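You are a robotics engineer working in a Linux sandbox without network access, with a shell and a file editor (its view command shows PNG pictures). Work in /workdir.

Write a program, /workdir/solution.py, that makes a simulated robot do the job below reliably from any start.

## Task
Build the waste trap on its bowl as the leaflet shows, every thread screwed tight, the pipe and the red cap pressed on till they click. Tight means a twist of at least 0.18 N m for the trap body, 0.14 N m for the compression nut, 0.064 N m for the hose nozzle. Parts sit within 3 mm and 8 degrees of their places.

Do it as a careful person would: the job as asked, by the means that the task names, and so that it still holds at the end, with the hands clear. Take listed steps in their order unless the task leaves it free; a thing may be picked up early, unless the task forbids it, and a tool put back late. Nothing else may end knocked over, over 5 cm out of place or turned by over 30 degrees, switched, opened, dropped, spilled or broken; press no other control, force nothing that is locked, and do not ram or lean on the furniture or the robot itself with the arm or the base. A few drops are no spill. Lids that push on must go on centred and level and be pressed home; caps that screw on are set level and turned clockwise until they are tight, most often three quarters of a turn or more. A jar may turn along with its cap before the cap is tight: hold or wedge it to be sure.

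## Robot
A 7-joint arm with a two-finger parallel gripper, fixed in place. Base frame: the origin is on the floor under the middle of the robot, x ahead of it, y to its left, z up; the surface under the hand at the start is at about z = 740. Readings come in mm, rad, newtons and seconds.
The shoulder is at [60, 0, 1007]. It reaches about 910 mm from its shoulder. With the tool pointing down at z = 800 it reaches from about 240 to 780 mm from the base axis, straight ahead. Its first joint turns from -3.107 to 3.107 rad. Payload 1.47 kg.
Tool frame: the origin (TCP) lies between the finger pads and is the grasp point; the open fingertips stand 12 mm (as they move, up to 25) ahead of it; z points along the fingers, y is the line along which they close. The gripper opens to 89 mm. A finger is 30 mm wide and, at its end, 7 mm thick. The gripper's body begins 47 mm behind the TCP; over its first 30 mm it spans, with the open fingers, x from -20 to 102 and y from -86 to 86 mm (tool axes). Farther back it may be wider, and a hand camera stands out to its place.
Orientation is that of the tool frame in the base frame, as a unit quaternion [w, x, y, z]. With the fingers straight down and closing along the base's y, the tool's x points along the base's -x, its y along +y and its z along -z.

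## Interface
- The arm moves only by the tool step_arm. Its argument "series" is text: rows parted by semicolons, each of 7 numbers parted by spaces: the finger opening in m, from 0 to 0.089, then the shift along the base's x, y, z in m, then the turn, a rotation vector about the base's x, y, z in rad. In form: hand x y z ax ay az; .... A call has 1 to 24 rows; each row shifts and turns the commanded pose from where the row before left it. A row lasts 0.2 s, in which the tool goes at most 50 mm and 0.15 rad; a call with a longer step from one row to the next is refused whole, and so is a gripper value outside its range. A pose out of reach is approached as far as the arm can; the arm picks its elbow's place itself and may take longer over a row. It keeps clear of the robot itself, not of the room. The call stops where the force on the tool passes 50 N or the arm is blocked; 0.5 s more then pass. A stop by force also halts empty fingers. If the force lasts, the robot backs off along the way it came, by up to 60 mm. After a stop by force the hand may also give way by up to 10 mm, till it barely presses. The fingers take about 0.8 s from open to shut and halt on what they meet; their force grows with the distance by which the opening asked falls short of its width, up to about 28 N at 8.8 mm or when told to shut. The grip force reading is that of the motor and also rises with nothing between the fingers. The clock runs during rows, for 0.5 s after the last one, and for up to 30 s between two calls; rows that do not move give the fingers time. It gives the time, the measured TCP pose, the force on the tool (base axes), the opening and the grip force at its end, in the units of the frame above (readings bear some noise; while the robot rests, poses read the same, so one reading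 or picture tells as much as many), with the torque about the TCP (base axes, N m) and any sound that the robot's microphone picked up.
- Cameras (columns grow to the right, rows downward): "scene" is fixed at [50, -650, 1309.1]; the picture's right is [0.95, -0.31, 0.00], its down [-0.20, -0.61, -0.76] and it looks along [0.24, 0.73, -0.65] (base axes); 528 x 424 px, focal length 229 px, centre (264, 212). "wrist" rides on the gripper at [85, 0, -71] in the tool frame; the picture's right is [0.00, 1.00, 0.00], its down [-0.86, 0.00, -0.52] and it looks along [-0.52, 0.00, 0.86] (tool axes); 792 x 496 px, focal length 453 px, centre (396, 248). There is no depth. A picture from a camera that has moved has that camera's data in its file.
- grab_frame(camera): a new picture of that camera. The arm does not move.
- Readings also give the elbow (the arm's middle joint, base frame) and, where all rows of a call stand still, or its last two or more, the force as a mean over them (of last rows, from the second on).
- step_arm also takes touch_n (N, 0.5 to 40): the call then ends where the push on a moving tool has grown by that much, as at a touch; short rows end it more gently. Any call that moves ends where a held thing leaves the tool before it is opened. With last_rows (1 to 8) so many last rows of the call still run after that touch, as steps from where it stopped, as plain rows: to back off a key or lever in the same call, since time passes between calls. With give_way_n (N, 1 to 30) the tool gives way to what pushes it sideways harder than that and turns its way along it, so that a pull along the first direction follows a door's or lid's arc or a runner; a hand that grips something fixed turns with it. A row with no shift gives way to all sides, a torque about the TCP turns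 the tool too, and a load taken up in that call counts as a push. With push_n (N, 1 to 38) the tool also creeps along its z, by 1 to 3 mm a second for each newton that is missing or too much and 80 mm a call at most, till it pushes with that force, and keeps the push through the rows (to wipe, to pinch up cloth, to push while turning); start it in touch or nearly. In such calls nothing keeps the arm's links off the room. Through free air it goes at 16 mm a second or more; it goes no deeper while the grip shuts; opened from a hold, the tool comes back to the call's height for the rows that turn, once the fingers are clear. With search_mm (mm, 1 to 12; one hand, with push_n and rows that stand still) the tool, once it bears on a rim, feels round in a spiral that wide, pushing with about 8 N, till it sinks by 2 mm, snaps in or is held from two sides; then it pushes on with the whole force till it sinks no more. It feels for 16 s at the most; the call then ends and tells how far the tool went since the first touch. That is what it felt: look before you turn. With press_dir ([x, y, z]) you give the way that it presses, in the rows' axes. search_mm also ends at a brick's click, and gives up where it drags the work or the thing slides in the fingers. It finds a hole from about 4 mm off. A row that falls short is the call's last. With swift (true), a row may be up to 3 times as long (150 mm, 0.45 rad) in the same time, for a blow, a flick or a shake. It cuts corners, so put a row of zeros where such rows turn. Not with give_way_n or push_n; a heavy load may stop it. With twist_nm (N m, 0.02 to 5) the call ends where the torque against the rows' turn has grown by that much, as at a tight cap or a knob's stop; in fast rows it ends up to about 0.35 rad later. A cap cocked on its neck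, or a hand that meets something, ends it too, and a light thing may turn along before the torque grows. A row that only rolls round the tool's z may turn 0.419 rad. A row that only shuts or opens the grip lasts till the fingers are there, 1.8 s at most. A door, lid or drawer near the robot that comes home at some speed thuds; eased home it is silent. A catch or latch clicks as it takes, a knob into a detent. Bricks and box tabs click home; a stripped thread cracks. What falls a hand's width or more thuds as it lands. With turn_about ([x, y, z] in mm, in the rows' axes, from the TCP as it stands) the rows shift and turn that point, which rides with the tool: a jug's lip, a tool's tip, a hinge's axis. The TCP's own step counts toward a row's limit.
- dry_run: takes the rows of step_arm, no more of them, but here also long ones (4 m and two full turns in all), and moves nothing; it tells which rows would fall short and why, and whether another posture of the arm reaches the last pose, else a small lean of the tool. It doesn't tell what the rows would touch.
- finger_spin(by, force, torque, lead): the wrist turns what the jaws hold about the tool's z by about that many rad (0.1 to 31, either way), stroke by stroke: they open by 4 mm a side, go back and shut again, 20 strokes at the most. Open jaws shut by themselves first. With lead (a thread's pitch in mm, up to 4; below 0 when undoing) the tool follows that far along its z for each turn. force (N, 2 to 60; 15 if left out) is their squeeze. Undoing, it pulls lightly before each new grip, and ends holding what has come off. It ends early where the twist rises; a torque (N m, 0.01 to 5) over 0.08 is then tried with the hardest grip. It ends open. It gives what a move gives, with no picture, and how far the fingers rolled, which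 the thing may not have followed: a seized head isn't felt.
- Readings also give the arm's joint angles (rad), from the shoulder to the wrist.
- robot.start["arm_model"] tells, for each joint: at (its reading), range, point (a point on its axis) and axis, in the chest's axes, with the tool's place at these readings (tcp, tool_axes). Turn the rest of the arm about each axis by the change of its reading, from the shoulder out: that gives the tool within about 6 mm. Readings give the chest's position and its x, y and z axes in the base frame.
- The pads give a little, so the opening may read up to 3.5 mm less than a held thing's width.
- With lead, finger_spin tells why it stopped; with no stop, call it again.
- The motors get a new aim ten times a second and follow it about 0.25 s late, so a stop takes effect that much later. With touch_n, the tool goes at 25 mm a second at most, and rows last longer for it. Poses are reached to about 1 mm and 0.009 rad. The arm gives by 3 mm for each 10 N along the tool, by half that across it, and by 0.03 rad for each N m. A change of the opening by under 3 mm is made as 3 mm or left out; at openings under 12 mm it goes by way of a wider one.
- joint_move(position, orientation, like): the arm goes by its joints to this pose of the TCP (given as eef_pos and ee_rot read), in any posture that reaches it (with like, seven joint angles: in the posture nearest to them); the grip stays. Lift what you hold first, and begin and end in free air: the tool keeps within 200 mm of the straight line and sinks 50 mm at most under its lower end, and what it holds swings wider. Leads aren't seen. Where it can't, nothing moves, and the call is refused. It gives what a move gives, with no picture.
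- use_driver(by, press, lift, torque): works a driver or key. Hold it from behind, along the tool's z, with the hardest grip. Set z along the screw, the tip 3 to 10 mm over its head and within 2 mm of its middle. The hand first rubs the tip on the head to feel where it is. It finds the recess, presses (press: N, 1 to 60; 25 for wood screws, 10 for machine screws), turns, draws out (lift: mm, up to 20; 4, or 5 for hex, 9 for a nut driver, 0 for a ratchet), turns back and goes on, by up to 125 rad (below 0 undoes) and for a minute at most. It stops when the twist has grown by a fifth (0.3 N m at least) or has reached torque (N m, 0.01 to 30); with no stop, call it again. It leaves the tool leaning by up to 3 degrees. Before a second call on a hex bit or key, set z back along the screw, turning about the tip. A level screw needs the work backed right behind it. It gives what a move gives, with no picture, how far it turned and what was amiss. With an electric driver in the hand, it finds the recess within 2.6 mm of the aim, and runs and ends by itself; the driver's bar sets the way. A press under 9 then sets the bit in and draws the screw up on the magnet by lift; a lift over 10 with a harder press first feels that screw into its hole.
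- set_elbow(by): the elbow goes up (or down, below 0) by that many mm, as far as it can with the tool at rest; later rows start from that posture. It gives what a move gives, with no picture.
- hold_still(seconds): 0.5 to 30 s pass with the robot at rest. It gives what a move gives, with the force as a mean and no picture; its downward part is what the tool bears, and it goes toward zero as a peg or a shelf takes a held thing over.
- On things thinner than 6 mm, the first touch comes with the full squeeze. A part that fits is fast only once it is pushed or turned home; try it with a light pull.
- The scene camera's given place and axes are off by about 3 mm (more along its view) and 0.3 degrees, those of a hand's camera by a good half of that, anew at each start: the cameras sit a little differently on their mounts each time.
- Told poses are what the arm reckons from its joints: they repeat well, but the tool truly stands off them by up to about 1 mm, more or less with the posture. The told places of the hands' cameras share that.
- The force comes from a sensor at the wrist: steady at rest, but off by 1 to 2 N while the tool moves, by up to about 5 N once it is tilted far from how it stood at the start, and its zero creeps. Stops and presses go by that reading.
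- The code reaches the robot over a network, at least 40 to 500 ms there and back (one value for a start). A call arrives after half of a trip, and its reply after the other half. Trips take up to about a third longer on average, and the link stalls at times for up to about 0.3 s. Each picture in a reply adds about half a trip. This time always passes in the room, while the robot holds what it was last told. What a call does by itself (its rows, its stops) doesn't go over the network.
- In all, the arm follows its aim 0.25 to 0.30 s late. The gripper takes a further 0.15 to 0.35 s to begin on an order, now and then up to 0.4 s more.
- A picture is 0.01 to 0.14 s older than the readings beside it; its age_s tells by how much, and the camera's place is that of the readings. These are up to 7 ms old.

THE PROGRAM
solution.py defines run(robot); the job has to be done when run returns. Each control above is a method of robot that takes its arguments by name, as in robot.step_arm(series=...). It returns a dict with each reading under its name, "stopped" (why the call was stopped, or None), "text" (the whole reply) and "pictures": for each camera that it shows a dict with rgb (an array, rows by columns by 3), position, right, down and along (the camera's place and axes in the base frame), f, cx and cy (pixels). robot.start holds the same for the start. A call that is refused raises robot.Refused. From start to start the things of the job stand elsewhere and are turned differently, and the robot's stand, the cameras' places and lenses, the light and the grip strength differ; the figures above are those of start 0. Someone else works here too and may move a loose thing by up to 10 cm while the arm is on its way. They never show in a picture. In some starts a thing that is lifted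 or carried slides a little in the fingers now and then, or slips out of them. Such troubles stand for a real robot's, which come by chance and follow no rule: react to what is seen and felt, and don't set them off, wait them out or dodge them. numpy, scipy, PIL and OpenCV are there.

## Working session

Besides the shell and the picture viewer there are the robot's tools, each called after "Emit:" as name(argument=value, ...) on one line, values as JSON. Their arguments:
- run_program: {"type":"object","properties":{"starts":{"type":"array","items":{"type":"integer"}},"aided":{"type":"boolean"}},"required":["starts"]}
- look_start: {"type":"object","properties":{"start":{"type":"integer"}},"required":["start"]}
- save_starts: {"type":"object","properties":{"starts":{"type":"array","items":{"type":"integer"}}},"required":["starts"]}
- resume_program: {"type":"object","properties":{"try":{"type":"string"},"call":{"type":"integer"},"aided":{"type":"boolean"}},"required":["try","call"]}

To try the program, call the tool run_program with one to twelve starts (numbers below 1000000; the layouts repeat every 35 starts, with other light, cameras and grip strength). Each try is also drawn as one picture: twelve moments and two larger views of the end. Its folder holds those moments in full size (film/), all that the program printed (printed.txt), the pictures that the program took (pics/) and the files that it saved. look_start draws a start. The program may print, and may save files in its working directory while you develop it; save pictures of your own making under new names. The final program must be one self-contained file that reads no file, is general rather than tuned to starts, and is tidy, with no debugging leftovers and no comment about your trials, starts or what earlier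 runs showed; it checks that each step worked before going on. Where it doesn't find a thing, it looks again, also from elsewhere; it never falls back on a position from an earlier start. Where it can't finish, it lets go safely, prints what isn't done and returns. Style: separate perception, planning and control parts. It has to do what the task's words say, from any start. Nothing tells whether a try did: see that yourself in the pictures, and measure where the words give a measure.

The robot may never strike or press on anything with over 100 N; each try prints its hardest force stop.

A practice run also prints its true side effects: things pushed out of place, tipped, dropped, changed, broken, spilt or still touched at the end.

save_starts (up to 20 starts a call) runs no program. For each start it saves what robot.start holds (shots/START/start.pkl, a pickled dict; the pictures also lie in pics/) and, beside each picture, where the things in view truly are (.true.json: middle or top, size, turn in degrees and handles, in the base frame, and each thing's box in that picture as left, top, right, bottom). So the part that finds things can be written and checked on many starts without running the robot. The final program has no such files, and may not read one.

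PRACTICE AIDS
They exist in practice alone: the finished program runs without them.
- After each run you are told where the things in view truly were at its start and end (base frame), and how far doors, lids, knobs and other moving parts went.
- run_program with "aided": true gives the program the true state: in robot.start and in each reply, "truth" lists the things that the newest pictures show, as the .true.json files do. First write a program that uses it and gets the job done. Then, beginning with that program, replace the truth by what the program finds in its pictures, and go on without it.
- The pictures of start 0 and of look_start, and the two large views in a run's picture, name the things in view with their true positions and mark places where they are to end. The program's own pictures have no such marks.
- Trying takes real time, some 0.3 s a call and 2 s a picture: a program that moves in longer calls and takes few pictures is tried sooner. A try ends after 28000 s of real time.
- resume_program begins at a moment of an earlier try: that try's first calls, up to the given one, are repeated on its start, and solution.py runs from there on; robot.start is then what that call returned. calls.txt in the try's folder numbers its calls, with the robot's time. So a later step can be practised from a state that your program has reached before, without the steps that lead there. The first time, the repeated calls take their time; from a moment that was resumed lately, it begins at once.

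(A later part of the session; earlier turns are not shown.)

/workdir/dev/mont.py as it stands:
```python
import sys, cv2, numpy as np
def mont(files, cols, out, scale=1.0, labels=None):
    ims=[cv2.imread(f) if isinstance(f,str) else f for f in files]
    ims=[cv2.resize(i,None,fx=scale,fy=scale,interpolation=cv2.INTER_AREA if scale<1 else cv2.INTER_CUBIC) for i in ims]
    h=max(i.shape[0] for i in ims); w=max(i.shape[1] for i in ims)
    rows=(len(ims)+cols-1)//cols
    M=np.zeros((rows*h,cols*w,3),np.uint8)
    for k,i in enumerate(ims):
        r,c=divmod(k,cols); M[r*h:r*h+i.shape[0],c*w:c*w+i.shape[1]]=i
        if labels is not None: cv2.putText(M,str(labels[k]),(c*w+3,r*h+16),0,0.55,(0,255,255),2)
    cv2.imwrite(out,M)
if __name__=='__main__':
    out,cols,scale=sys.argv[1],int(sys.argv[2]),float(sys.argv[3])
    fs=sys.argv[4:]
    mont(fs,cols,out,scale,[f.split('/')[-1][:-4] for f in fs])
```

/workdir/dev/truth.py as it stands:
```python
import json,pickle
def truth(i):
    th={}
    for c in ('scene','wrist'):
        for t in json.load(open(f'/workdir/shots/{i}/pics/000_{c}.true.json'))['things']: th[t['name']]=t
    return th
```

Emit:
run_program(starts=[8])

```text
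start 8: the program ran to its end; ended at 29 s after 10 calls; force stops 0; side effects: none; picture: runs/004_start8/film.png
truly, at the start (base frame, mm): trap bowl stand middle [358.0, 354.0, 770.0], turned 7.0 degrees; sealing ring middle [162.0, 489.0, 768.0], turned -41.0 degrees; compression washer middle [87.0, 555.0, 769.0], turned -41.0 degrees; flat washer middle [520.0, 72.0, 768.0], turned -49.0 degrees; trap body middle [298.0, 614.0, 787.0], turned 60.0 degrees; compression nut middle [121.0, 666.0, 761.0], turned -167.0 degrees; inlet pipe middle [587.0, 200.0, 797.0], turned -49.0 degrees; hose nozzle middle [609.0, 84.0, 769.0], turned -46.0 degrees; blanking cap middle [553.0, 325.0, 758.0], turned -112.0 degrees; trap leaflet middle [567.0, 585.0, 873.0], turned -49.0 degrees; inlet parts board middle [533.0, 164.0, 759.0], turned -49.0 degrees
truly, at the end (base frame, mm): trap bowl stand middle [358.0, 354.0, 770.0], turned 7.0 degrees; sealing ring middle [162.0, 489.0, 768.0], turned -41.0 degrees; compression washer middle [87.0, 555.0, 769.0], turned -41.0 degrees; trap body middle [298.0, 614.0, 787.0], turned 60.0 degrees; compression nut middle [121.0, 666.0, 761.0], turned -167.0 degrees; inlet pipe middle [581.0, 193.0, 796.0], turned -29.0 degrees; hose nozzle middle [609.0, 84.0, 769.0], turned -46.0 degrees; trap leaflet middle [567.0, 585.0, 873.0], turned -49.0 degrees; inlet parts board middle [533.0, 164.0, 759.0], turned -49.0 degrees; trap parts board middle [171.0, 575.0, 754.0], turned -41.0 degrees; worktop joint sample thumb wheel middle [826.0, 699.0, 833.0], turned to 0.0 degrees (shut 0.0, open 1080.0)
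truly, parts that move: worktop joint sample thumb wheel turns from 0 (shut) to 1080 (open) degrees: 0 at the start, 0 to 0 on the way, 0 at the end
t: 5.8
eef_pos: [367.1, 411.6, 1048.3]
ee_rot: [-0.228, 0.713, 0.266, 0.608]
force: [0.4, 0.0, 0.1]
wrist_torque: [-0.03, 0.02, 0.04]
grip_width: 88.7
finger_force: 0.1
joint angles: [2.138, -0.716, -1.068, 2.618, -2.51, 0.908, 2.11]
elbow: [192.1, -120.9, 1245.2]
chest position: [-0.0, -0.0, 1007.0]
chest axes: [[1.0, 0.0, 0.0], [0.0, 1.0, 0.0], [0.0, 0.0, 1.0]]
taken
t: 8.3
eef_pos: [429.7, 611.4, 964.7]
ee_rot: [-0.229, 0.711, 0.267, 0.609]
force: [0.4, 0.0, 0.4]
wrist_torque: [-0.06, 0.05, 0.05]
grip_width: 88.7
finger_force: 0.0
joint angles: [0.915, 0.475, 0.22, 1.859, -2.513, 0.73, 2.602]
elbow: [159.9, 148.9, 1244.0]
chest position: [-0.0, -0.0, 1007.0]
chest axes: [[1.0, 0.0, 0.0], [0.0, 1.0, 0.0], [0.0, 0.0, 1.0]]
taken
t: 15.6
eef_pos: [573.5, 444.7, 964.2]
ee_rot: [-0.228, 0.712, 0.268, 0.608]
force: [0.3, 0.1, 0.3]
wrist_torque: [-0.05, 0.06, 0.02]
grip_width: 88.7
finger_force: 0.0
joint angles: [-1.333, -0.806, 1.939, 2.019, 3.002, 0.675, -2.299]
elbow: [55.1, 230.0, 1196.1]
chest position: [-0.0, -0.0, 1007.0]
chest axes: [[1.0, 0.0, 0.0], [0.0, 1.0, 0.0], [0.0, 0.0, 1.0]]
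taken
t: 23.0
eef_pos: [370.3, 560.3, 872.8]
ee_rot: [-0.226, 0.712, 0.268, 0.609]
force: [0.4, 0.0, 0.2]
wrist_torque: [-0.03, 0.05, 0.04]
grip_width: 88.7
finger_force: 0.0
joint angles: [0.358, 0.707, 0.88, 2.192, -2.702, 1.211, 2.468]
elbow: [247.9, 114.1, 1208.0]
chest position: [-0.0, -0.0, 1007.0]
chest axes: [[1.0, 0.0, 0.0], [0.0, 1.0, 0.0], [0.0, 0.0, 1.0]]
taken
t: 28.5
eef_pos: [514.9, 394.7, 872.6]
ee_rot: [-0.227, 0.713, 0.269, 0.607]
force: [0.2, 0.1, -0.1]
wrist_torque: [-0.02, 0.02, 0.01]
grip_width: 88.7
finger_force: 0.1
joint angles: [1.679, 1.433, -1.173, 2.292, 0.099, -1.295, 1.21]
elbow: [76.1, 296.9, 1026.9]
chest position: [-0.0, -0.0, 1007.0]
chest axes: [[1.0, 0.0, 0.0], [0.0, 1.0, 0.0], [0.0, 0.0, 1.0]]
taken
```

```bash
cd /workdir; ls runs/004_start8 runs/004_start8/*/; cat runs/004_start8/calls.txt; python3 dev/mont.py out/a.png 2 1.2 $(ls runs/004_start8/pics/*wrist.png | tail -4)
```

```text
runs/004_start8:
calls.txt
film
film.png
pics
printed.txt
solution.py

runs/004_start8/film/:
00_0s.png
01_0s.png
02_6s.png
03_6s.png
04_16s.png
05_16s.png
06_23s.png
07_23s.png
08_29s.png
09_29s.png
10_29s.png
11_29s.png

runs/004_start8/pics/:
000_scene.json
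000_scene.png
000_wrist.json
000_wrist.png
003_wrist.json
003_wrist.png
005_wrist.json
005_wrist.png
008_wrist.json
008_wrist.png
011_wrist.json
011_wrist.png
014_wrist.json
014_wrist.png
1 5.8 s joint_move
2 6.0 s grab_frame
3 8.3 s joint_move
4 8.5 s grab_frame
5 15.6 s joint_move
6 15.7 s grab_frame
7 23.0 s joint_move
8 23.1 s grab_frame
9 28.5 s joint_move
10 28.6 s grab_frame
```

View /workdir/out/a.png

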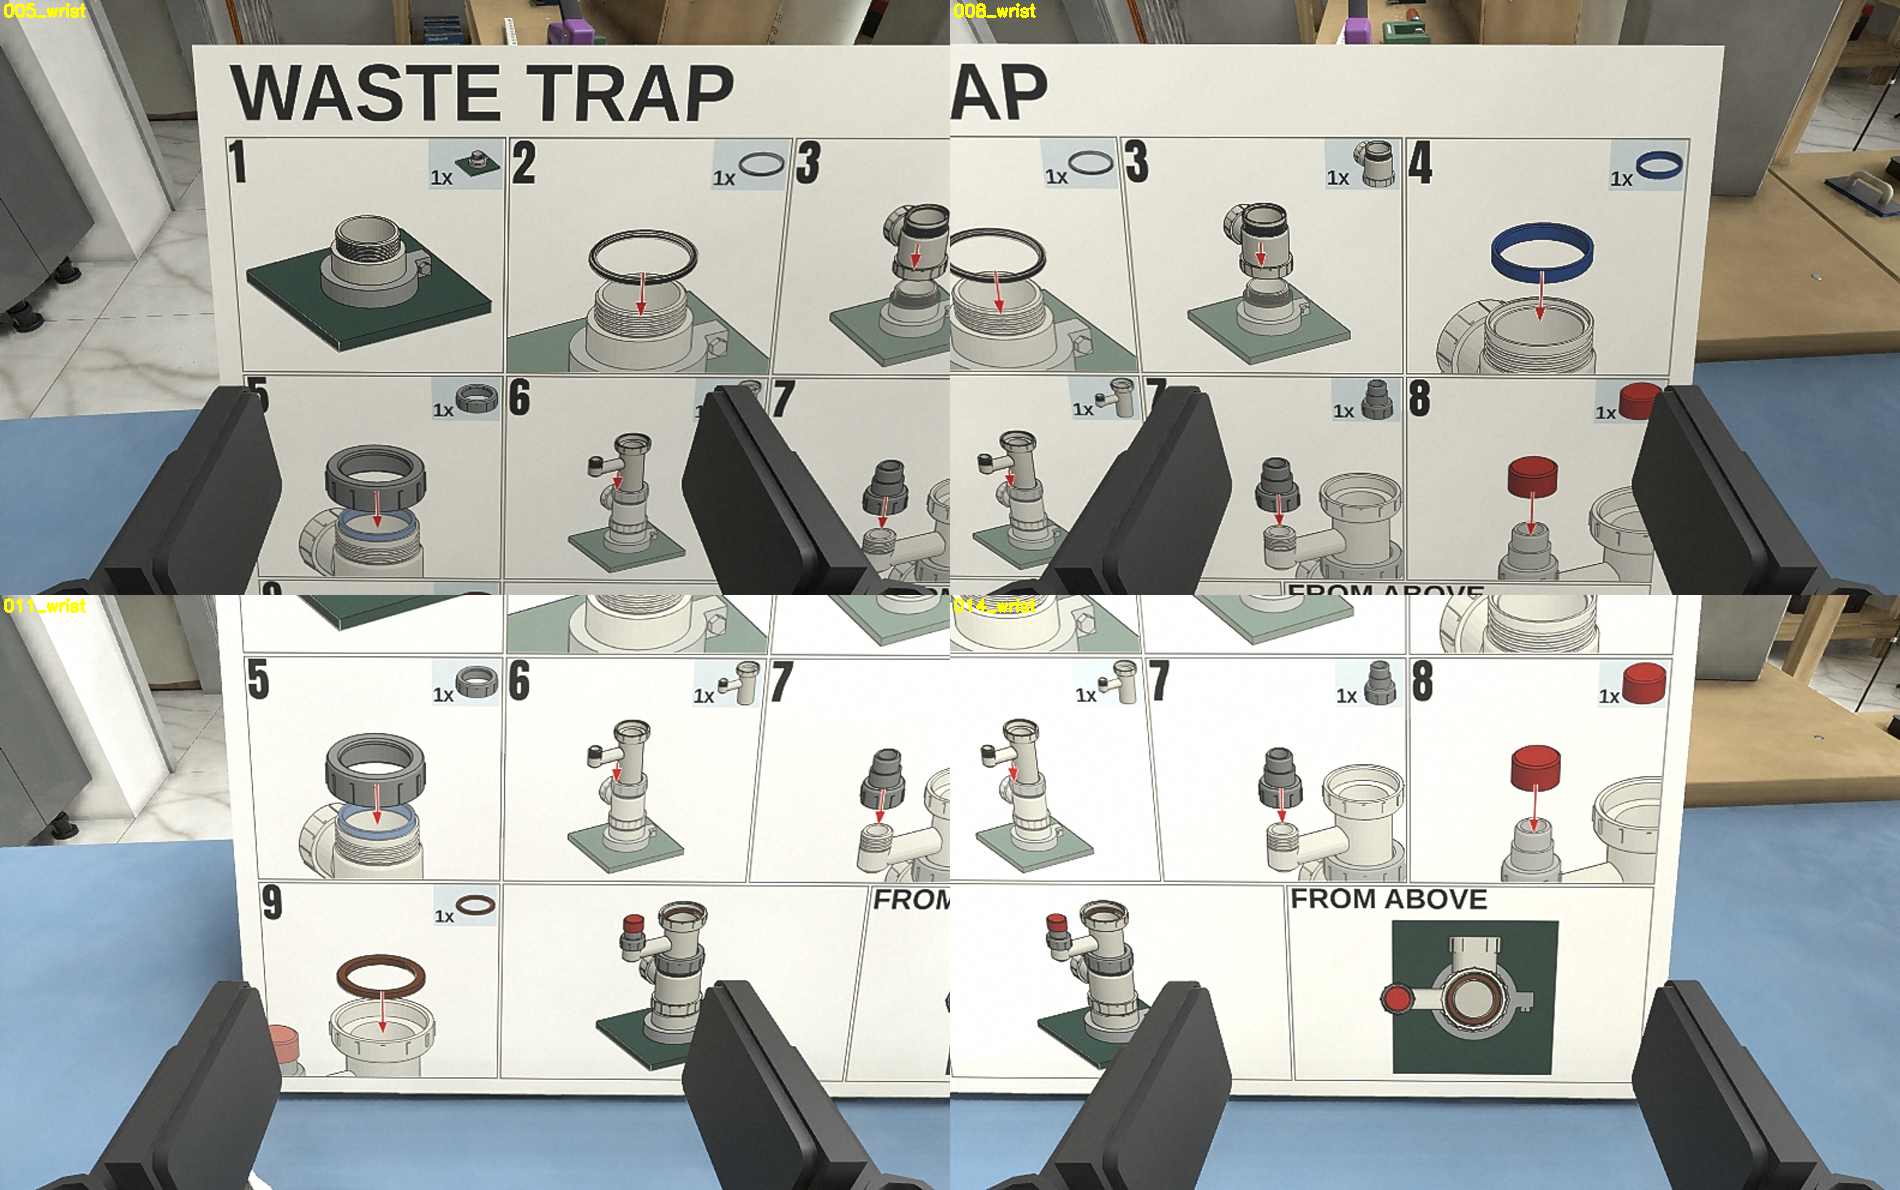

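```bash
cd /workdir
python3 - <<'E'
import pickle,numpy as np
from scipy.spatial.transform import Rotation as Rot
np.set_printoptions(precision=3,suppress=True)
for s in (0,5,9):
    m=pickle.load(open(f'shots/{s}/start.pkl','rb'))['arm_model']
    P=np.array(m['point']);A=np.array(m['axis']);A/=np.linalg.norm(A,axis=1)[:,None];q=np.array(m['at']);t=np.array(m['tcp']);T=np.array(m['tool_axes']).T
    for i in range(6,-1,-1):
        R=Rot.from_rotvec(-q[i]*A[i]).as_matrix()
        P[i+1:]=(P[i+1:]-P[i])@R.T+P[i];A[i+1:]=A[i+1:]@R.T;t=R@(t-P[i])+P[i];T=R@T
    print(np.hstack([P,A]),t,T)
E
cat > solution.py <<'E'
import numpy as np, os, sys, time
def run(robot):
    print(os.getcwd(), os.listdir('.'), os.path.exists('/workdir/dev/truth.py'), os.cpu_count(), sys.executable)
    print([k for k in dir(robot) if not k.startswith('_')])
    def go(s,**k):
        t=time.time(); r=robot.step_arm(series=s,**k); print(s[:60],k,'->',r['t'],r['eef_pos'],r['ee_rot'],r['grip_width'],r['force'],r['stopped'],list(r.get('pictures',{})),round(time.time()-t,2)); return r
    r=go('0.089 0 0 0 0 0 0'); print(r['text']); print(r.keys())
    go('0.089 0 0 0 0 0 0')
    for i in range(4): go('0.089 0.0003 0 0 0 0 0')
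    for i in range(3): go('0.089 0 0 -0.0003 0 0 0')
    go('0.089 0 -0.04 0 0 0 0;0.089 0 -0.04 0 0 0 0;0.089 0 -0.04 0 0 0 0')
    go('0.089 0 0 0 0 0 0')
    go('0.089 0 0.04 0 0 0 0;0.089 0 0.04 0 0 0 0;0.089 0 0.04 0 0 0 0;0.089 0 0 0 0 0 0;0.089 0 0 0 0 0 0')
    go('0.089 0 0 0 0 0 0')
    for s in ['0.089 0.1 0 -0.1 0 0 0','0.089 0.5 0 -0.25 0 0 0','0.089 0 0 0 0 0 2;0.089 0 0 0 0 0 2;0.089 0 0 0 0 0 2', '0.089 0 0 0 0 0 -2;0.089 0 0 0 0 0 -2']:
        t=time.time(); r=robot.dry_run(series=s); print(r, time.time()-t)
E
```

```text
[[ 60.      0.      0.      0.      0.      1.   ]
 [ 60.      0.      0.     -0.      1.      0.   ]
 [ 59.949   0.032 292.979   0.      0.      1.   ]
 [112.558  -0.018 293.008   0.      1.     -0.   ]
 [ 35.063   0.049 635.493  -0.      0.      1.   ]
 [ 35.063   0.049 635.493  -0.      1.     -0.   ]
 [-40.879   0.055 732.493   0.      0.      1.   ]] [-40.861   0.062 882.293] [[-1.  0.  0.]
 [-0. -1.  0.]
 [ 0.  0.  1.]]
[[ 60.      0.      0.      0.      0.      1.   ]
 [ 60.      0.      0.     -0.      1.      0.   ]
 [ 59.996   0.021 293.017  -0.     -0.      1.   ]
 [112.482   0.009 293.057  -0.      1.      0.   ]
 [ 35.034  -0.097 635.59    0.     -0.      1.   ]
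 [ 35.034  -0.097 635.59   -0.      1.      0.   ]
 [-41.014  -0.113 732.562   0.     -0.      1.   ]] [-41.046  -0.168 882.362] [[-1.  0.  0.]
 [-0. -1. -0.]
 [ 0. -0.  1.]]
[[ 60.      0.      0.      0.      0.      1.   ]
 [ 60.      0.      0.     -0.      1.      0.   ]
 [ 60.005  -0.041 292.967   0.     -0.      1.   ]
 [112.468  -0.051 293.016  -0.      1.      0.   ]
 [ 34.917  -0.041 635.544  -0.     -0.      1.   ]
 [ 34.917  -0.041 635.544  -0.      1.      0.   ]
 [-41.067  -0.076 732.526  -0.     -0.      1.   ]] [-41.132  -0.075 882.326] [[-1.  0. -0.]
 [-0. -1. -0.]
 [-0. -0.  1.]]
```

Emit:
run_program(starts=[8])

```text
start 8: the program ran to its end; ended at 13 s after 17 calls; force stops 0; side effects: none; picture: runs/005_start8/film.png
truly, at the start (base frame, mm): trap bowl stand middle [358.0, 354.0, 770.0], turned 7.0 degrees; sealing ring middle [162.0, 489.0, 768.0], turned -41.0 degrees; compression washer middle [87.0, 555.0, 769.0], turned -41.0 degrees; flat washer middle [520.0, 72.0, 768.0], turned -49.0 degrees; trap body middle [298.0, 614.0, 787.0], turned 60.0 degrees; compression nut middle [121.0, 666.0, 761.0], turned -167.0 degrees; inlet pipe middle [587.0, 200.0, 797.0], turned -49.0 degrees; hose nozzle middle [609.0, 84.0, 769.0], turned -46.0 degrees; blanking cap middle [553.0, 325.0, 758.0], turned -112.0 degrees; trap leaflet middle [567.0, 585.0, 873.0], turned -49.0 degrees; inlet parts board middle [533.0, 164.0, 759.0], turned -49.0 degrees
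truly, at the end (base frame, mm): trap bowl stand middle [358.0, 354.0, 770.0], turned 7.0 degrees; sealing ring middle [162.0, 489.0, 768.0], turned -41.0 degrees; compression washer middle [87.0, 555.0, 769.0], turned -41.0 degrees; flat washer middle [520.0, 72.0, 768.0], turned -49.0 degrees; trap body middle [298.0, 614.0, 787.0], turned 60.0 degrees; compression nut middle [121.0, 666.0, 761.0], turned -167.0 degrees; inlet pipe middle [587.0, 200.0, 797.0], turned -49.0 degrees; hose nozzle middle [609.0, 84.0, 769.0], turned -46.0 degrees; blanking cap middle [553.0, 325.0, 758.0], turned -112.0 degrees; trap leaflet middle [567.0, 585.0, 873.0], turned -49.0 degrees; inlet parts board middle [533.0, 164.0, 759.0], turned -49.0 degrees
dth', 'finger_force', 'joint angles', 'elbow', "joints allow a turn about the tool's z of", 'chest position', 'chest axes', 'pictures'])
0.089 0 0 0 0 0 0 {} -> 1.7 [409.0, 343.4, 1078.5] [0.0, 0.0, 1.0, 0.0] 88.7 [0.0, 0.0, 0.1] None [] 0.76
0.089 0.0003 0 0 0 0 0 {} -> 2.5 [409.0, 343.4, 1078.5] [0.0, 0.0, 1.0, 0.0] 88.7 [-0.1, 0.0, 0.1] None [] 0.7
0.089 0.0003 0 0 0 0 0 {} -> 3.4 [409.0, 343.4, 1078.5] [0.0, 0.0, 1.0, 0.0] 88.7 [0.0, 0.0, 0.1] None [] 0.7
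0.089 0.0003 0 0 0 0 0 {} -> 4.3 [410.3, 343.3, 1078.3] [0.0, 0.0, 1.0, 0.0] 88.7 [0.3, 0.1, 0.1] None [] 0.76
0.089 0.0003 0 0 0 0 0 {} -> 5.1 [410.2, 343.4, 1078.2] [0.0, 0.0, 1.0, 0.0] 88.7 [0.2, -0.1, 0.1] None [] 0.87
0.089 0 0 -0.0003 0 0 0 {} -> 6.0 [410.2, 343.4, 1078.3] [0.0, 0.0, 1.0, 0.0] 88.7 [0.1, 0.0, 0.2] None [] 1.22
0.089 0 0 -0.0003 0 0 0 {} -> 6.9 [410.2, 343.4, 1078.3] [0.0, 0.0, 1.0, 0.0] 88.7 [0.1, -0.2, 0.0] None [] 0.9
0.089 0 0 -0.0003 0 0 0 {} -> 7.7 [410.3, 343.4, 1077.4] [0.0, 0.0, 1.0, 0.0] 88.7 [0.1, -0.2, 0.2] None [] 0.92
0.089 0 -0.04 0 0 0 0;0.089 0 -0.04 0 0 0 0;0.089 0 -0.04 0  {} -> 9.2 [409.7, 223.0, 1077.2] [0.0, 0.0, 1.0, 0.001] 88.7 [0.3, 0.3, 0.2] None [] 1.73
0.089 0 0 0 0 0 0 {} -> 10.0 [409.7, 223.7, 1077.2] [0.0, 0.0, 1.0, 0.0] 88.7 [0.2, 0.2, 0.1] None [] 1.04
0.089 0 0.04 0 0 0 0;0.089 0 0.04 0 0 0 0;0.089 0 0.04 0 0 0 {} -> 11.7 [410.0, 343.9, 1077.9] [0.0, 0.0, 1.0, 0.0] 88.7 [0.2, 0.1, 0.1] None [] 1.89
0.089 0 0 0 0 0 0 {} -> 12.5 [410.0, 343.8, 1078.0] [0.0, 0.0, 1.0, 0.0] 88.7 [0.1, 0.1, 0.2] None [] 1.54
{'stopped': None, 'text': 'every row is in reach', 'every row is in reach': '', 'pictures': {}} 0.253615140914917
{'stopped': None, 'text': 'would fall short: row 1 (row 1: the arm is stretched; short by 272.0 mm and 0.0 rad; no clear posture reaches the last pose from here)', 'would fall short': 'row 1 (row 1: the arm is stretched; short by 272.0 mm and 0.0 rad; no clear posture reaches the last pose from here)', 'pictures': {}} 0.7672309875488281
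{'stopped': None, 'text': 'would fall short: row 1, 2, 3 (row 1: joint 7 at its end (1 is at the shoulder); short by 0.0 mm and 0.454 rad; another posture of the arm reaches the last pose)', 'would fall short': 'row 1, 2, 3 (row 1: joint 7 at its end (1 is at the shoulder); short by 0.0 mm and 0.454 rad; another posture of the arm reaches the last pose)', 'pictures': {}} 0.8771779537200928
{'stopped': None, 'text': 'every row is in reach', 'every row is in reach': '', 'pictures': {}} 0.3073751926422119
```

```bash
cd /workdir; head -22 runs/005_start8/printed.txt | cut -c1-400
```

```text
['Refused', 'start']
0.089 0 0 0 0 0 0 {} -> 0.8 [409.0, 343.4, 1078.5] [0.0, 0.0, 1.0, 0.0] 88.7 [0.1, -0.1, -0.1] None [] 0.67
t: 0.8
eef_pos: [409.0, 343.4, 1078.5]
ee_rot: [0.0, 0.0, 1.0, 0.0]
force: [0.1, -0.1, -0.1]
mean force: [0.03, 0.02, 0.03]
wrist_torque: [0.01, 0.02, 0.0]
grip_width: 88.7
finger_force: 0.0
joint angles: [0.75, 0.038, 0.03, 1.677, -0.002, 1.426, -2.363]
elbow: [105.1, 43.9, 1297.9]
joints allow a turn about the tool's z of: [5.411, -0.698]
chest position: [-0.0, -0.0, 1007.0]
chest axes: [[1.0, 0.0, 0.0], [0.0, 1.0, 0.0], [0.0, 0.0, 1.0]]
dict_keys(['stopped', 'text', 't', 'eef_pos', 'ee_rot', 'force', 'mean force', 'wrist_torque', 'grip_width', 'finger_force', 'joint angles', 'elbow', "joints allow a turn about the tool's z of", 'chest position', 'chest axes', 'pictures'])
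0.089 0 0 0 0 0 0 {} -> 1.7 [409.0, 343.4, 1078.5] [0.0, 0.0, 1.0, 0.0] 88.7 [0.0, 0.0, 0.1] None [] 0.76
0.089 0.0003 0 0 0 0 0 {} -> 2.5 [409.0, 343.4, 1078.5] [0.0, 0.0, 1.0, 0.0] 88.7 [-0.1, 0.0, 0.1] None [] 0.7
0.089 0.0003 0 0 0 0 0 {} -> 3.4 [409.0, 343.4, 1078.5] [0.0, 0.0, 1.0, 0.0] 88.7 [0.0, 0.0, 0.1] None [] 0.7
0.089 0.0003 0 0 0 0 0 {} -> 4.3 [410.3, 343.3, 1078.3] [0.0, 0.0, 1.0, 0.0] 88.7 [0.3, 0.1, 0.1] None [] 0.76
0.089 0.0003 0 0 0 0 0 {} -> 5.1 [410.2, 343.4, 1078.2] [0.0, 0.0, 1.0, 0.0] 88.7 [0.2, -0.1, 0.1] None [] 0.87
```

```bash
cd /workdir
cat > dev/xlib.py <<'E'
"""experiment helpers"""
import numpy as np, pickle, time, cv2
from scipy.spatial.transform import Rotation as Rot
np.set_printoptions(precision=2,suppress=True,linewidth=200)
DOWN=np.diag([-1.,1,-1]); UP=np.array([0,0,1.])
def rv(v): return Rot.from_rotvec(np.asarray(v,float)).as_matrix()
def rz(a): return rv([0,0,a])
def log_(R): return Rot.from_matrix(R).as_rotvec()
def unit(v): v=np.asarray(v,float); return v/np.linalg.norm(v)
def hd(a): return np.array([np.cos(a),np.sin(a),0.])
def swing(R):
    z=R[:,2]; ax=np.cross([0,0,-1.],z); s=np.linalg.norm(ax); ang=np.arctan2(s,-z[2])
    sw=ax/s*ang if s>1e-9 else np.zeros(3)
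    M=rv(-sw)@R@DOWN.T
    return sw,np.arctan2(M[1,0],M[0,0])
def tool(yaw,sw=(0,0,0)): return rv(sw)@rz(yaw)@DOWN
CAMT=np.array([[0,1,0],[-0.8562,0,-0.5167],[-0.5167,0,0.8562]]).T
def view(t,az,el,d):
    al=hd(az)*np.cos(el)-UP*np.sin(el); r=hd(az+np.pi/2); C=np.column_stack([r,np.cross(al,r),al]); R=C@CAMT.T
    u,_,v=np.linalg.svd(R); R=u@v
    return np.array(t,float)-al*d-R@np.array([85,0,-71.]),R
LOG=open('log.txt','a')
def say(*a):
    print(*a,file=LOG,flush=True)
class A:
    def __init__(s,robot):
        s.r=robot; s.take(robot.start); s.ap,s.aR=s.p.copy(),s.R.copy(); s.g=89.; s.n=0; s.truth={}; s.tk(robot.start)
    def tk(s,r):
        t=r.get('truth')
        if t:
            for x in (t['things'] if isinstance(t,dict) else t): s.truth[x['name']]=x
    def take(s,r):
        s.last=r; s.p=np.array(r['eef_pos'],float); q=r['ee_rot']; s.R=Rot.from_quat([q[1],q[2],q[3],q[0]]).as_matrix(); s.q=np.array(r['joint angles']); s.w=r['grip_width']; s.f=np.array(r.get('mean force',r['force']))
    def sync(s): s.ap,s.aR=s.p.copy(),s.R.copy()
    def rep(s,tag,r):
        extra=[l for l in r['text'].split('\n') if l.split(':')[0] not in ('t','eef_pos','ee_rot','force','mean force','wrist_torque','grip_width','finger_force','joint angles','elbow','chest position','chest axes',"joints allow a turn about the tool's z of")]
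        say(f"#{s.n} {tag} t={r['t']} p={s.p} dp={s.p-s.ap} dR={np.degrees(log_(s.R@s.aR.T))} F={s.f} T={r['wrist_torque']} w={s.w} ff={r['finger_force']}",extra or '')
    def call(s,name,tag='',**k):
        r=getattr(s.r,name)(**k); s.n+=1; s.take(r); s.rep(tag or name,r); s.sync(); return r
    def rows(s,poses,tag='',**k):
        for i in range(0,len(poses),24):
            out=[]
            for p,R in poses[i:i+24]:
                out.append(' '.join(f'{x:.6f}' for x in [s.g/1000,*((p-s.ap)/1000),*log_(R@s.aR.T)])); s.ap,s.aR=p.copy(),R.copy()
            r=s.r.step_arm(series=';'.join(out),**k); s.n+=1; s.take(r); s.rep(tag,r)
            if r['stopped'] or 'push_n' in k or 'give_way_n' in k: s.sync()
            if r['stopped']: return r
        return r
    def line(s,p,R=None,step=45,frm=None,j7=None):
        p0,R0=frm or (s.ap,s.aR); p=np.array(p,float); R=R0 if R is None else R
        s0,y0=swing(R0); s1,y1=swing(R); dy=(y1-y0+np.pi)%(2*np.pi)-np.pi
        daz=np.arctan2(p[1],p[0]-60)-np.arctan2(p0[1],p0[0]-60)
        j=(s.q[6] if j7 is None else j7)+daz-dy
        if abs(j)>np.pi and abs(dy)>0.05: dy+=2*np.pi*np.sign(j); j-=2*np.pi*np.sign(j)
        s.j7=j
        n=int(np.ceil(max(np.linalg.norm(p-p0)/step,(abs(dy)+np.linalg.norm(s1-s0))/0.14,1)))
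        return [(p0+(p-p0)*u,tool(y0+dy*u,s0+(s1-s0)*u)) for u in np.arange(1,n+1)/n]
    def go(s,p,R=None,step=45,tag='go',**k): return s.rows(s.line(p,R,step),tag,**k)
    def by(s,d,step=45,tag='by',**k): return s.go(s.ap+np.array(d,float),None,step,tag,**k)
    def over(s,p,R,z=950):
        p=np.array(p,float); a=s.ap.copy(); a[2]=max(a[2],z); b=p.copy(); b[2]=max(b[2],z)
        P=s.line(a) if a[2]>s.ap[2] else []
        P+=s.line(b,R,frm=(a,s.aR))
        if b[2]>p[2]: P+=s.line(p,R,frm=(b,R),j7=s.j7)
        return s.rows(P+[P[-1]],'over')
    def grip(s,w): s.g=w; return s.rows([(s.ap,s.aR)],f'grip{w}')
    def still(s,n=2,**k): return s.rows([(s.ap,s.aR)]*n,'still',**k)
    def pic(s,name,cam='wrist'):
        r=s.r.grab_frame(camera=cam); s.n+=1; s.tk(r); P=r['pictures'][cam]
        pickle.dump(dict(P,p=s.p,R=s.R,w=s.w,truth=r.get('truth')),open(f'{name}.pkl','wb')); return P
    def T(s,n): return np.array(s.truth[n]['centre'],float)
E
cat > solution.py <<'E'
import sys; sys.path.insert(0,'/workdir/dev')
from xlib import *
def run(robot):
    a=A(robot); r=np.radians
    parts=dict(bowl=[358,354,780],pipe=[587,200,797],nozzle=[609,84,769],cap=[553,325,758],flat=[520,72,768],ring=[162,489,768],blue=[87,555,769],nut=[121,666,761],body=[298,614,787])
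    views=dict(bowl=[(45,80,170),(45,50,160),(97,22,170)],pipe=[(41,85,190),(41,55,190),(41,20,190),(-30,30,190)],nozzle=[(0,80,150),(-20,30,150)],cap=[(40,30,150)],flat=[(0,80,150),(0,25,150)],
      ring=[(70,80,150),(70,25,150)],blue=[(80,80,150),(80,25,150)],nut=[(70,80,160),(130,40,160)],body=[(60,80,180),(60,50,180),(60,22,180)])
    for n,c in parts.items():
        for k,(az,el,d) in enumerate(views[n]):
            p,R=view(c,r(az),r(el),d); a.over(p,R,z=900 if k==0 else 0); a.pic(f'{n}{k}')
    a.by([0,0,120])
E
```

```text
(no output)
```

Emit:
run_program(starts=[8], aided=true)

```text
start 8: the program ran to its end; ended at 76 s after 44 calls; force stops 0; side effects: none; picture: runs/006_start8/film.png
truly, at the start (base frame, mm): trap bowl stand middle [358.0, 354.0, 770.0], turned 7.0 degrees; sealing ring middle [162.0, 489.0, 768.0], turned -41.0 degrees; compression washer middle [87.0, 555.0, 769.0], turned -41.0 degrees; flat washer middle [520.0, 72.0, 768.0], turned -49.0 degrees; trap body middle [298.0, 614.0, 787.0], turned 60.0 degrees; compression nut middle [121.0, 666.0, 761.0], turned -167.0 degrees; inlet pipe middle [587.0, 200.0, 797.0], turned -49.0 degrees; hose nozzle middle [609.0, 84.0, 769.0], turned -46.0 degrees; blanking cap middle [553.0, 325.0, 758.0], turned -112.0 degrees; trap leaflet middle [567.0, 585.0, 873.0], turned -49.0 degrees; inlet parts board middle [533.0, 164.0, 759.0], turned -49.0 degrees
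truly, at the end (base frame, mm): trap bowl stand middle [358.0, 354.0, 770.0], turned 7.0 degrees; sealing ring middle [162.0, 489.0, 768.0], turned -41.0 degrees; compression washer middle [87.0, 555.0, 769.0], turned -41.0 degrees; trap body middle [298.0, 614.0, 787.0], turned 60.0 degrees; compression nut middle [121.0, 666.0, 761.0], turned -167.0 degrees; inlet pipe middle [587.0, 200.0, 797.0], turned -49.0 degrees; trap parts board middle [171.0, 575.0, 754.0], turned -41.0 degrees
```

```bash
cd /workdir; cut -c1-200 runs/006_start8/log.txt | head -30; cat > dev/crop.py <<'E'
import pickle,cv2,numpy as np,sys
sys.path.insert(0,'/workdir/dev')
from mont import mont
def load(f): return pickle.load(open(f,'rb'))
def crop(P,w=300,h=300,c=None,flip=False):
    im=P['rgb'][:,:,::-1]
    cx,cy=c if c is not None else (396,248)
    x0=int(np.clip(cx-w//2,0,im.shape[1]-w)); y0=int(np.clip(cy-h//2,0,im.shape[0]-h))
    im=im[y0:y0+h,x0:x0+w]
    return np.ascontiguousarray(im[::-1,::-1] if flip else im)
E
python3 - <<'E'
import sys; sys.path.insert(0,'dev')
from crop import *
d='runs/006_start8/'
n=['bowl0','bowl1','bowl2','pipe0','pipe1','pipe2','pipe3','body0','body1','body2','nut0','nut1']
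mont([crop(load(d+k+'.pkl'),320,320,flip=True) for k in n],4,'out/a.png',1.4,n)
n=['nozzle0','nozzle1','cap0','flat0','flat1','ring0','ring1','blue0','blue1']
mont([crop(load(d+k+'.pkl'),210,210,flip=True) for k in n],5,'out/b.png',1.6,n)
E
```

```text
#1 over t=3.2 p=[374.3 371.2 850.3] dp=[-0.81  0.09 -0.27] dR=[-0.19 -0.1   0.03] F=[0.2 0.  0.1] T=[0.0, 0.06, 0.01] w=88.7 ff=0.1 
#3 over t=5.1 p=[351.7 348.2 845.6] dp=[-0.72 -0.22  0.04] dR=[-0.   -0.18 -0.06] F=[ 0.   0.1 -0.2] T=[-0.01, -0.01, 0.0] w=88.7 ff=0.0 
#5 over t=10.8 p=[358.7 325.  840.8] dp=[-0.03 -0.49 -0.49] dR=[0.16 0.2  0.08] F=[-0.1  0.   0.2] T=[-0.02, 0.0, 0.0] w=88.7 ff=0.0 
#6 over t=15.4 p=[364.5 305.3 836.6] dp=[ 0.77 -2.03 -1.32] dR=[-0.33 -0.02 -0.08] F=[0.1 0.1 0.3] T=[-0.06, 0.01, 0.03] w=88.7 ff=0.0 
#8 over t=19.9 p=[609.4 217.4 883.8] dp=[ 0.88 -1.31 -1.31] dR=[-0.16  0.12  0.01] F=[ 0.3  0.  -0.2] T=[-0.02, 0.04, 0.0] w=88.7 ff=0.2 
#10 over t=21.8 p=[573.3 185.8 886.9] dp=[ 0.91 -1.5  -0.67] dR=[ 0.24  0.06 -0.1 ] F=[0.1 0.  0.1] T=[0.01, 0.02, 0.01] w=88.7 ff=0.1 
#12 over t=23.9 p=[536.9 154.3 858.7] dp=[ 1.07 -1.22 -1.39] dR=[ 0.18  0.08 -0.11] F=[ 0.2 -0.1  0.3] T=[-0.01, 0.05, 0.02] w=88.7 ff=0.1 
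#14 over t=28.2 p=[539.  211.2 867.1] dp=[  0.34 -16.71  -3.8 ] dR=[ 1.55  1.96 15.53] F=[ 0.1 -0.2  0.2] T=[0.02, 0.03, 0.02] w=88.7 ff=0.1 ['out of reach, approached as far as the arm can: row 12 (r
#16 over t=32.6 p=[636.9  68.  817.1] dp=[  0.22 -16.    -2.77] dR=[12.45  2.29  9.72] F=[-0.2 -0.2  0.2] T=[0.01, -0.03, -0.01] w=88.7 ff=0.2 
#18 over t=35.5 p=[589.9  75.3 819.5] dp=[  0.8  -15.94  -3.4 ] dR=[ 1.15  2.36 15.8 ] F=[ 0.   0.2 -0.1] T=[-0.03, -0.01, 0.01] w=88.7 ff=0.1 
#20 over t=39.8 p=[537.  294.5 808.4] dp=[  0.22 -16.89  -3.5 ] dR=[-1.01  2.22 15.75] F=[-0.1 -0.1  0.1] T=[-0.02, 0.01, 0.01] w=88.7 ff=0.0 
#22 over t=43.9 p=[547.7  55.1 814.8] dp=[  0.02 -16.9   -4.07] dR=[12.49  2.29  9.95] F=[-0.1  0.  -0.2] T=[0.0, 0.01, 0.02] w=88.7 ff=0.0 
#24 over t=46.4 p=[494.3  55.1 815.5] dp=[  0.1  -16.9   -4.35] dR=[-0.94  2.35 15.7 ] F=[0.1 0.  0. ] T=[-0.01, 0.02, 0.0] w=88.7 ff=0.1 
#26 over t=51.8 p=[172.5 497.8 815.2] dp=[  1.03 -17.21  -3.67] dR=[ 1.92 12.55  9.95] F=[0.2 0.1 0.2] T=[-0.01, 0.02, 0.0] w=88.7 ff=0.0 
#28 over t=53.4 p=[167.7 486.4 815.4] dp=[14.52 21.64 -4.45] dR=[-40.4   19.83  15.38] F=[ 0.  -0.1  0.3] T=[0.01, 0.0, 0.01] w=88.7 ff=0.1 ["out of reach, approached as far as the arm can: row 2 (row
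#30 over t=55.9 p=[139.  541.  895.3] dp=[ 47.19 -41.26  75.43] dR=[-12.8   14.49   2.28] F=[ 0.1 -0.1  0. ] T=[0.01, 0.02, 0.0] w=88.7 ff=0.0 ['out of reach, approached as far as the arm can: row 7 (
#32 over t=59.8 p=[130.3 488.4 896.1] dp=[ 47.78 -41.19  75.25] dR=[-13.98   7.43  11.14] F=[0.  0.  0.1] T=[-0.01, 0.0, 0.01] w=88.7 ff=0.0 
#34 over t=62.7 p=[163. 597. 975.] dp=[ 33.13 -93.38 153.28] dR=[ 6.85 11.84  7.66] F=[ 0.1 -0.1  0.4] T=[0.02, 0.0, -0.01] w=88.7 ff=0.0 ['out of reach, approached as far as the arm can: row 9 (row 9
#36 over t=66.2 p=[166.  557.6 978. ] dp=[ 32.68 -93.72 153.81] dR=[-2.11  5.86 14.67] F=[ 0.1 -0.2  0.5] T=[0.02, -0.02, 0.0] w=88.7 ff=0.1 
#38 over t=69.5 p=[ 291.9  543.2 1052.6] dp=[-17.33 -90.26 185.18] dR=[20.23 16.06 26.08] F=[ 0.4 -0.4  0.1] T=[0.03, 0.04, 0.0] w=88.7 ff=0.1 ['out of reach, approached as far as the arm can: row 12 
#40 over t=71.7 p=[ 270.   505.9 1053.1] dp=[-17.62 -90.13 185.22] dR=[12.26  1.96 34.83] F=[ 0.1 -0.1  0.2] T=[0.0, 0.03, 0.01] w=88.7 ff=0.1 
#42 over t=74.5 p=[ 252.2  474.7 1034.7] dp=[-17.65 -90.55 186.03] dR=[  3.35 -12.9   34.36] F=[-0.1  0.1  0.4] T=[-0.06, 0.01, -0.01] w=88.7 ff=0.0 
#44 by t=76.0 p=[ 251.9  475.1 1154.9] dp=[-17.95 -90.15 186.23] dR=[  3.59 -13.02  34.25] F=[-0.4  0.   0.4] T=[-0.04, 0.0, -0.04] w=88.7 ff=0.1 
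```

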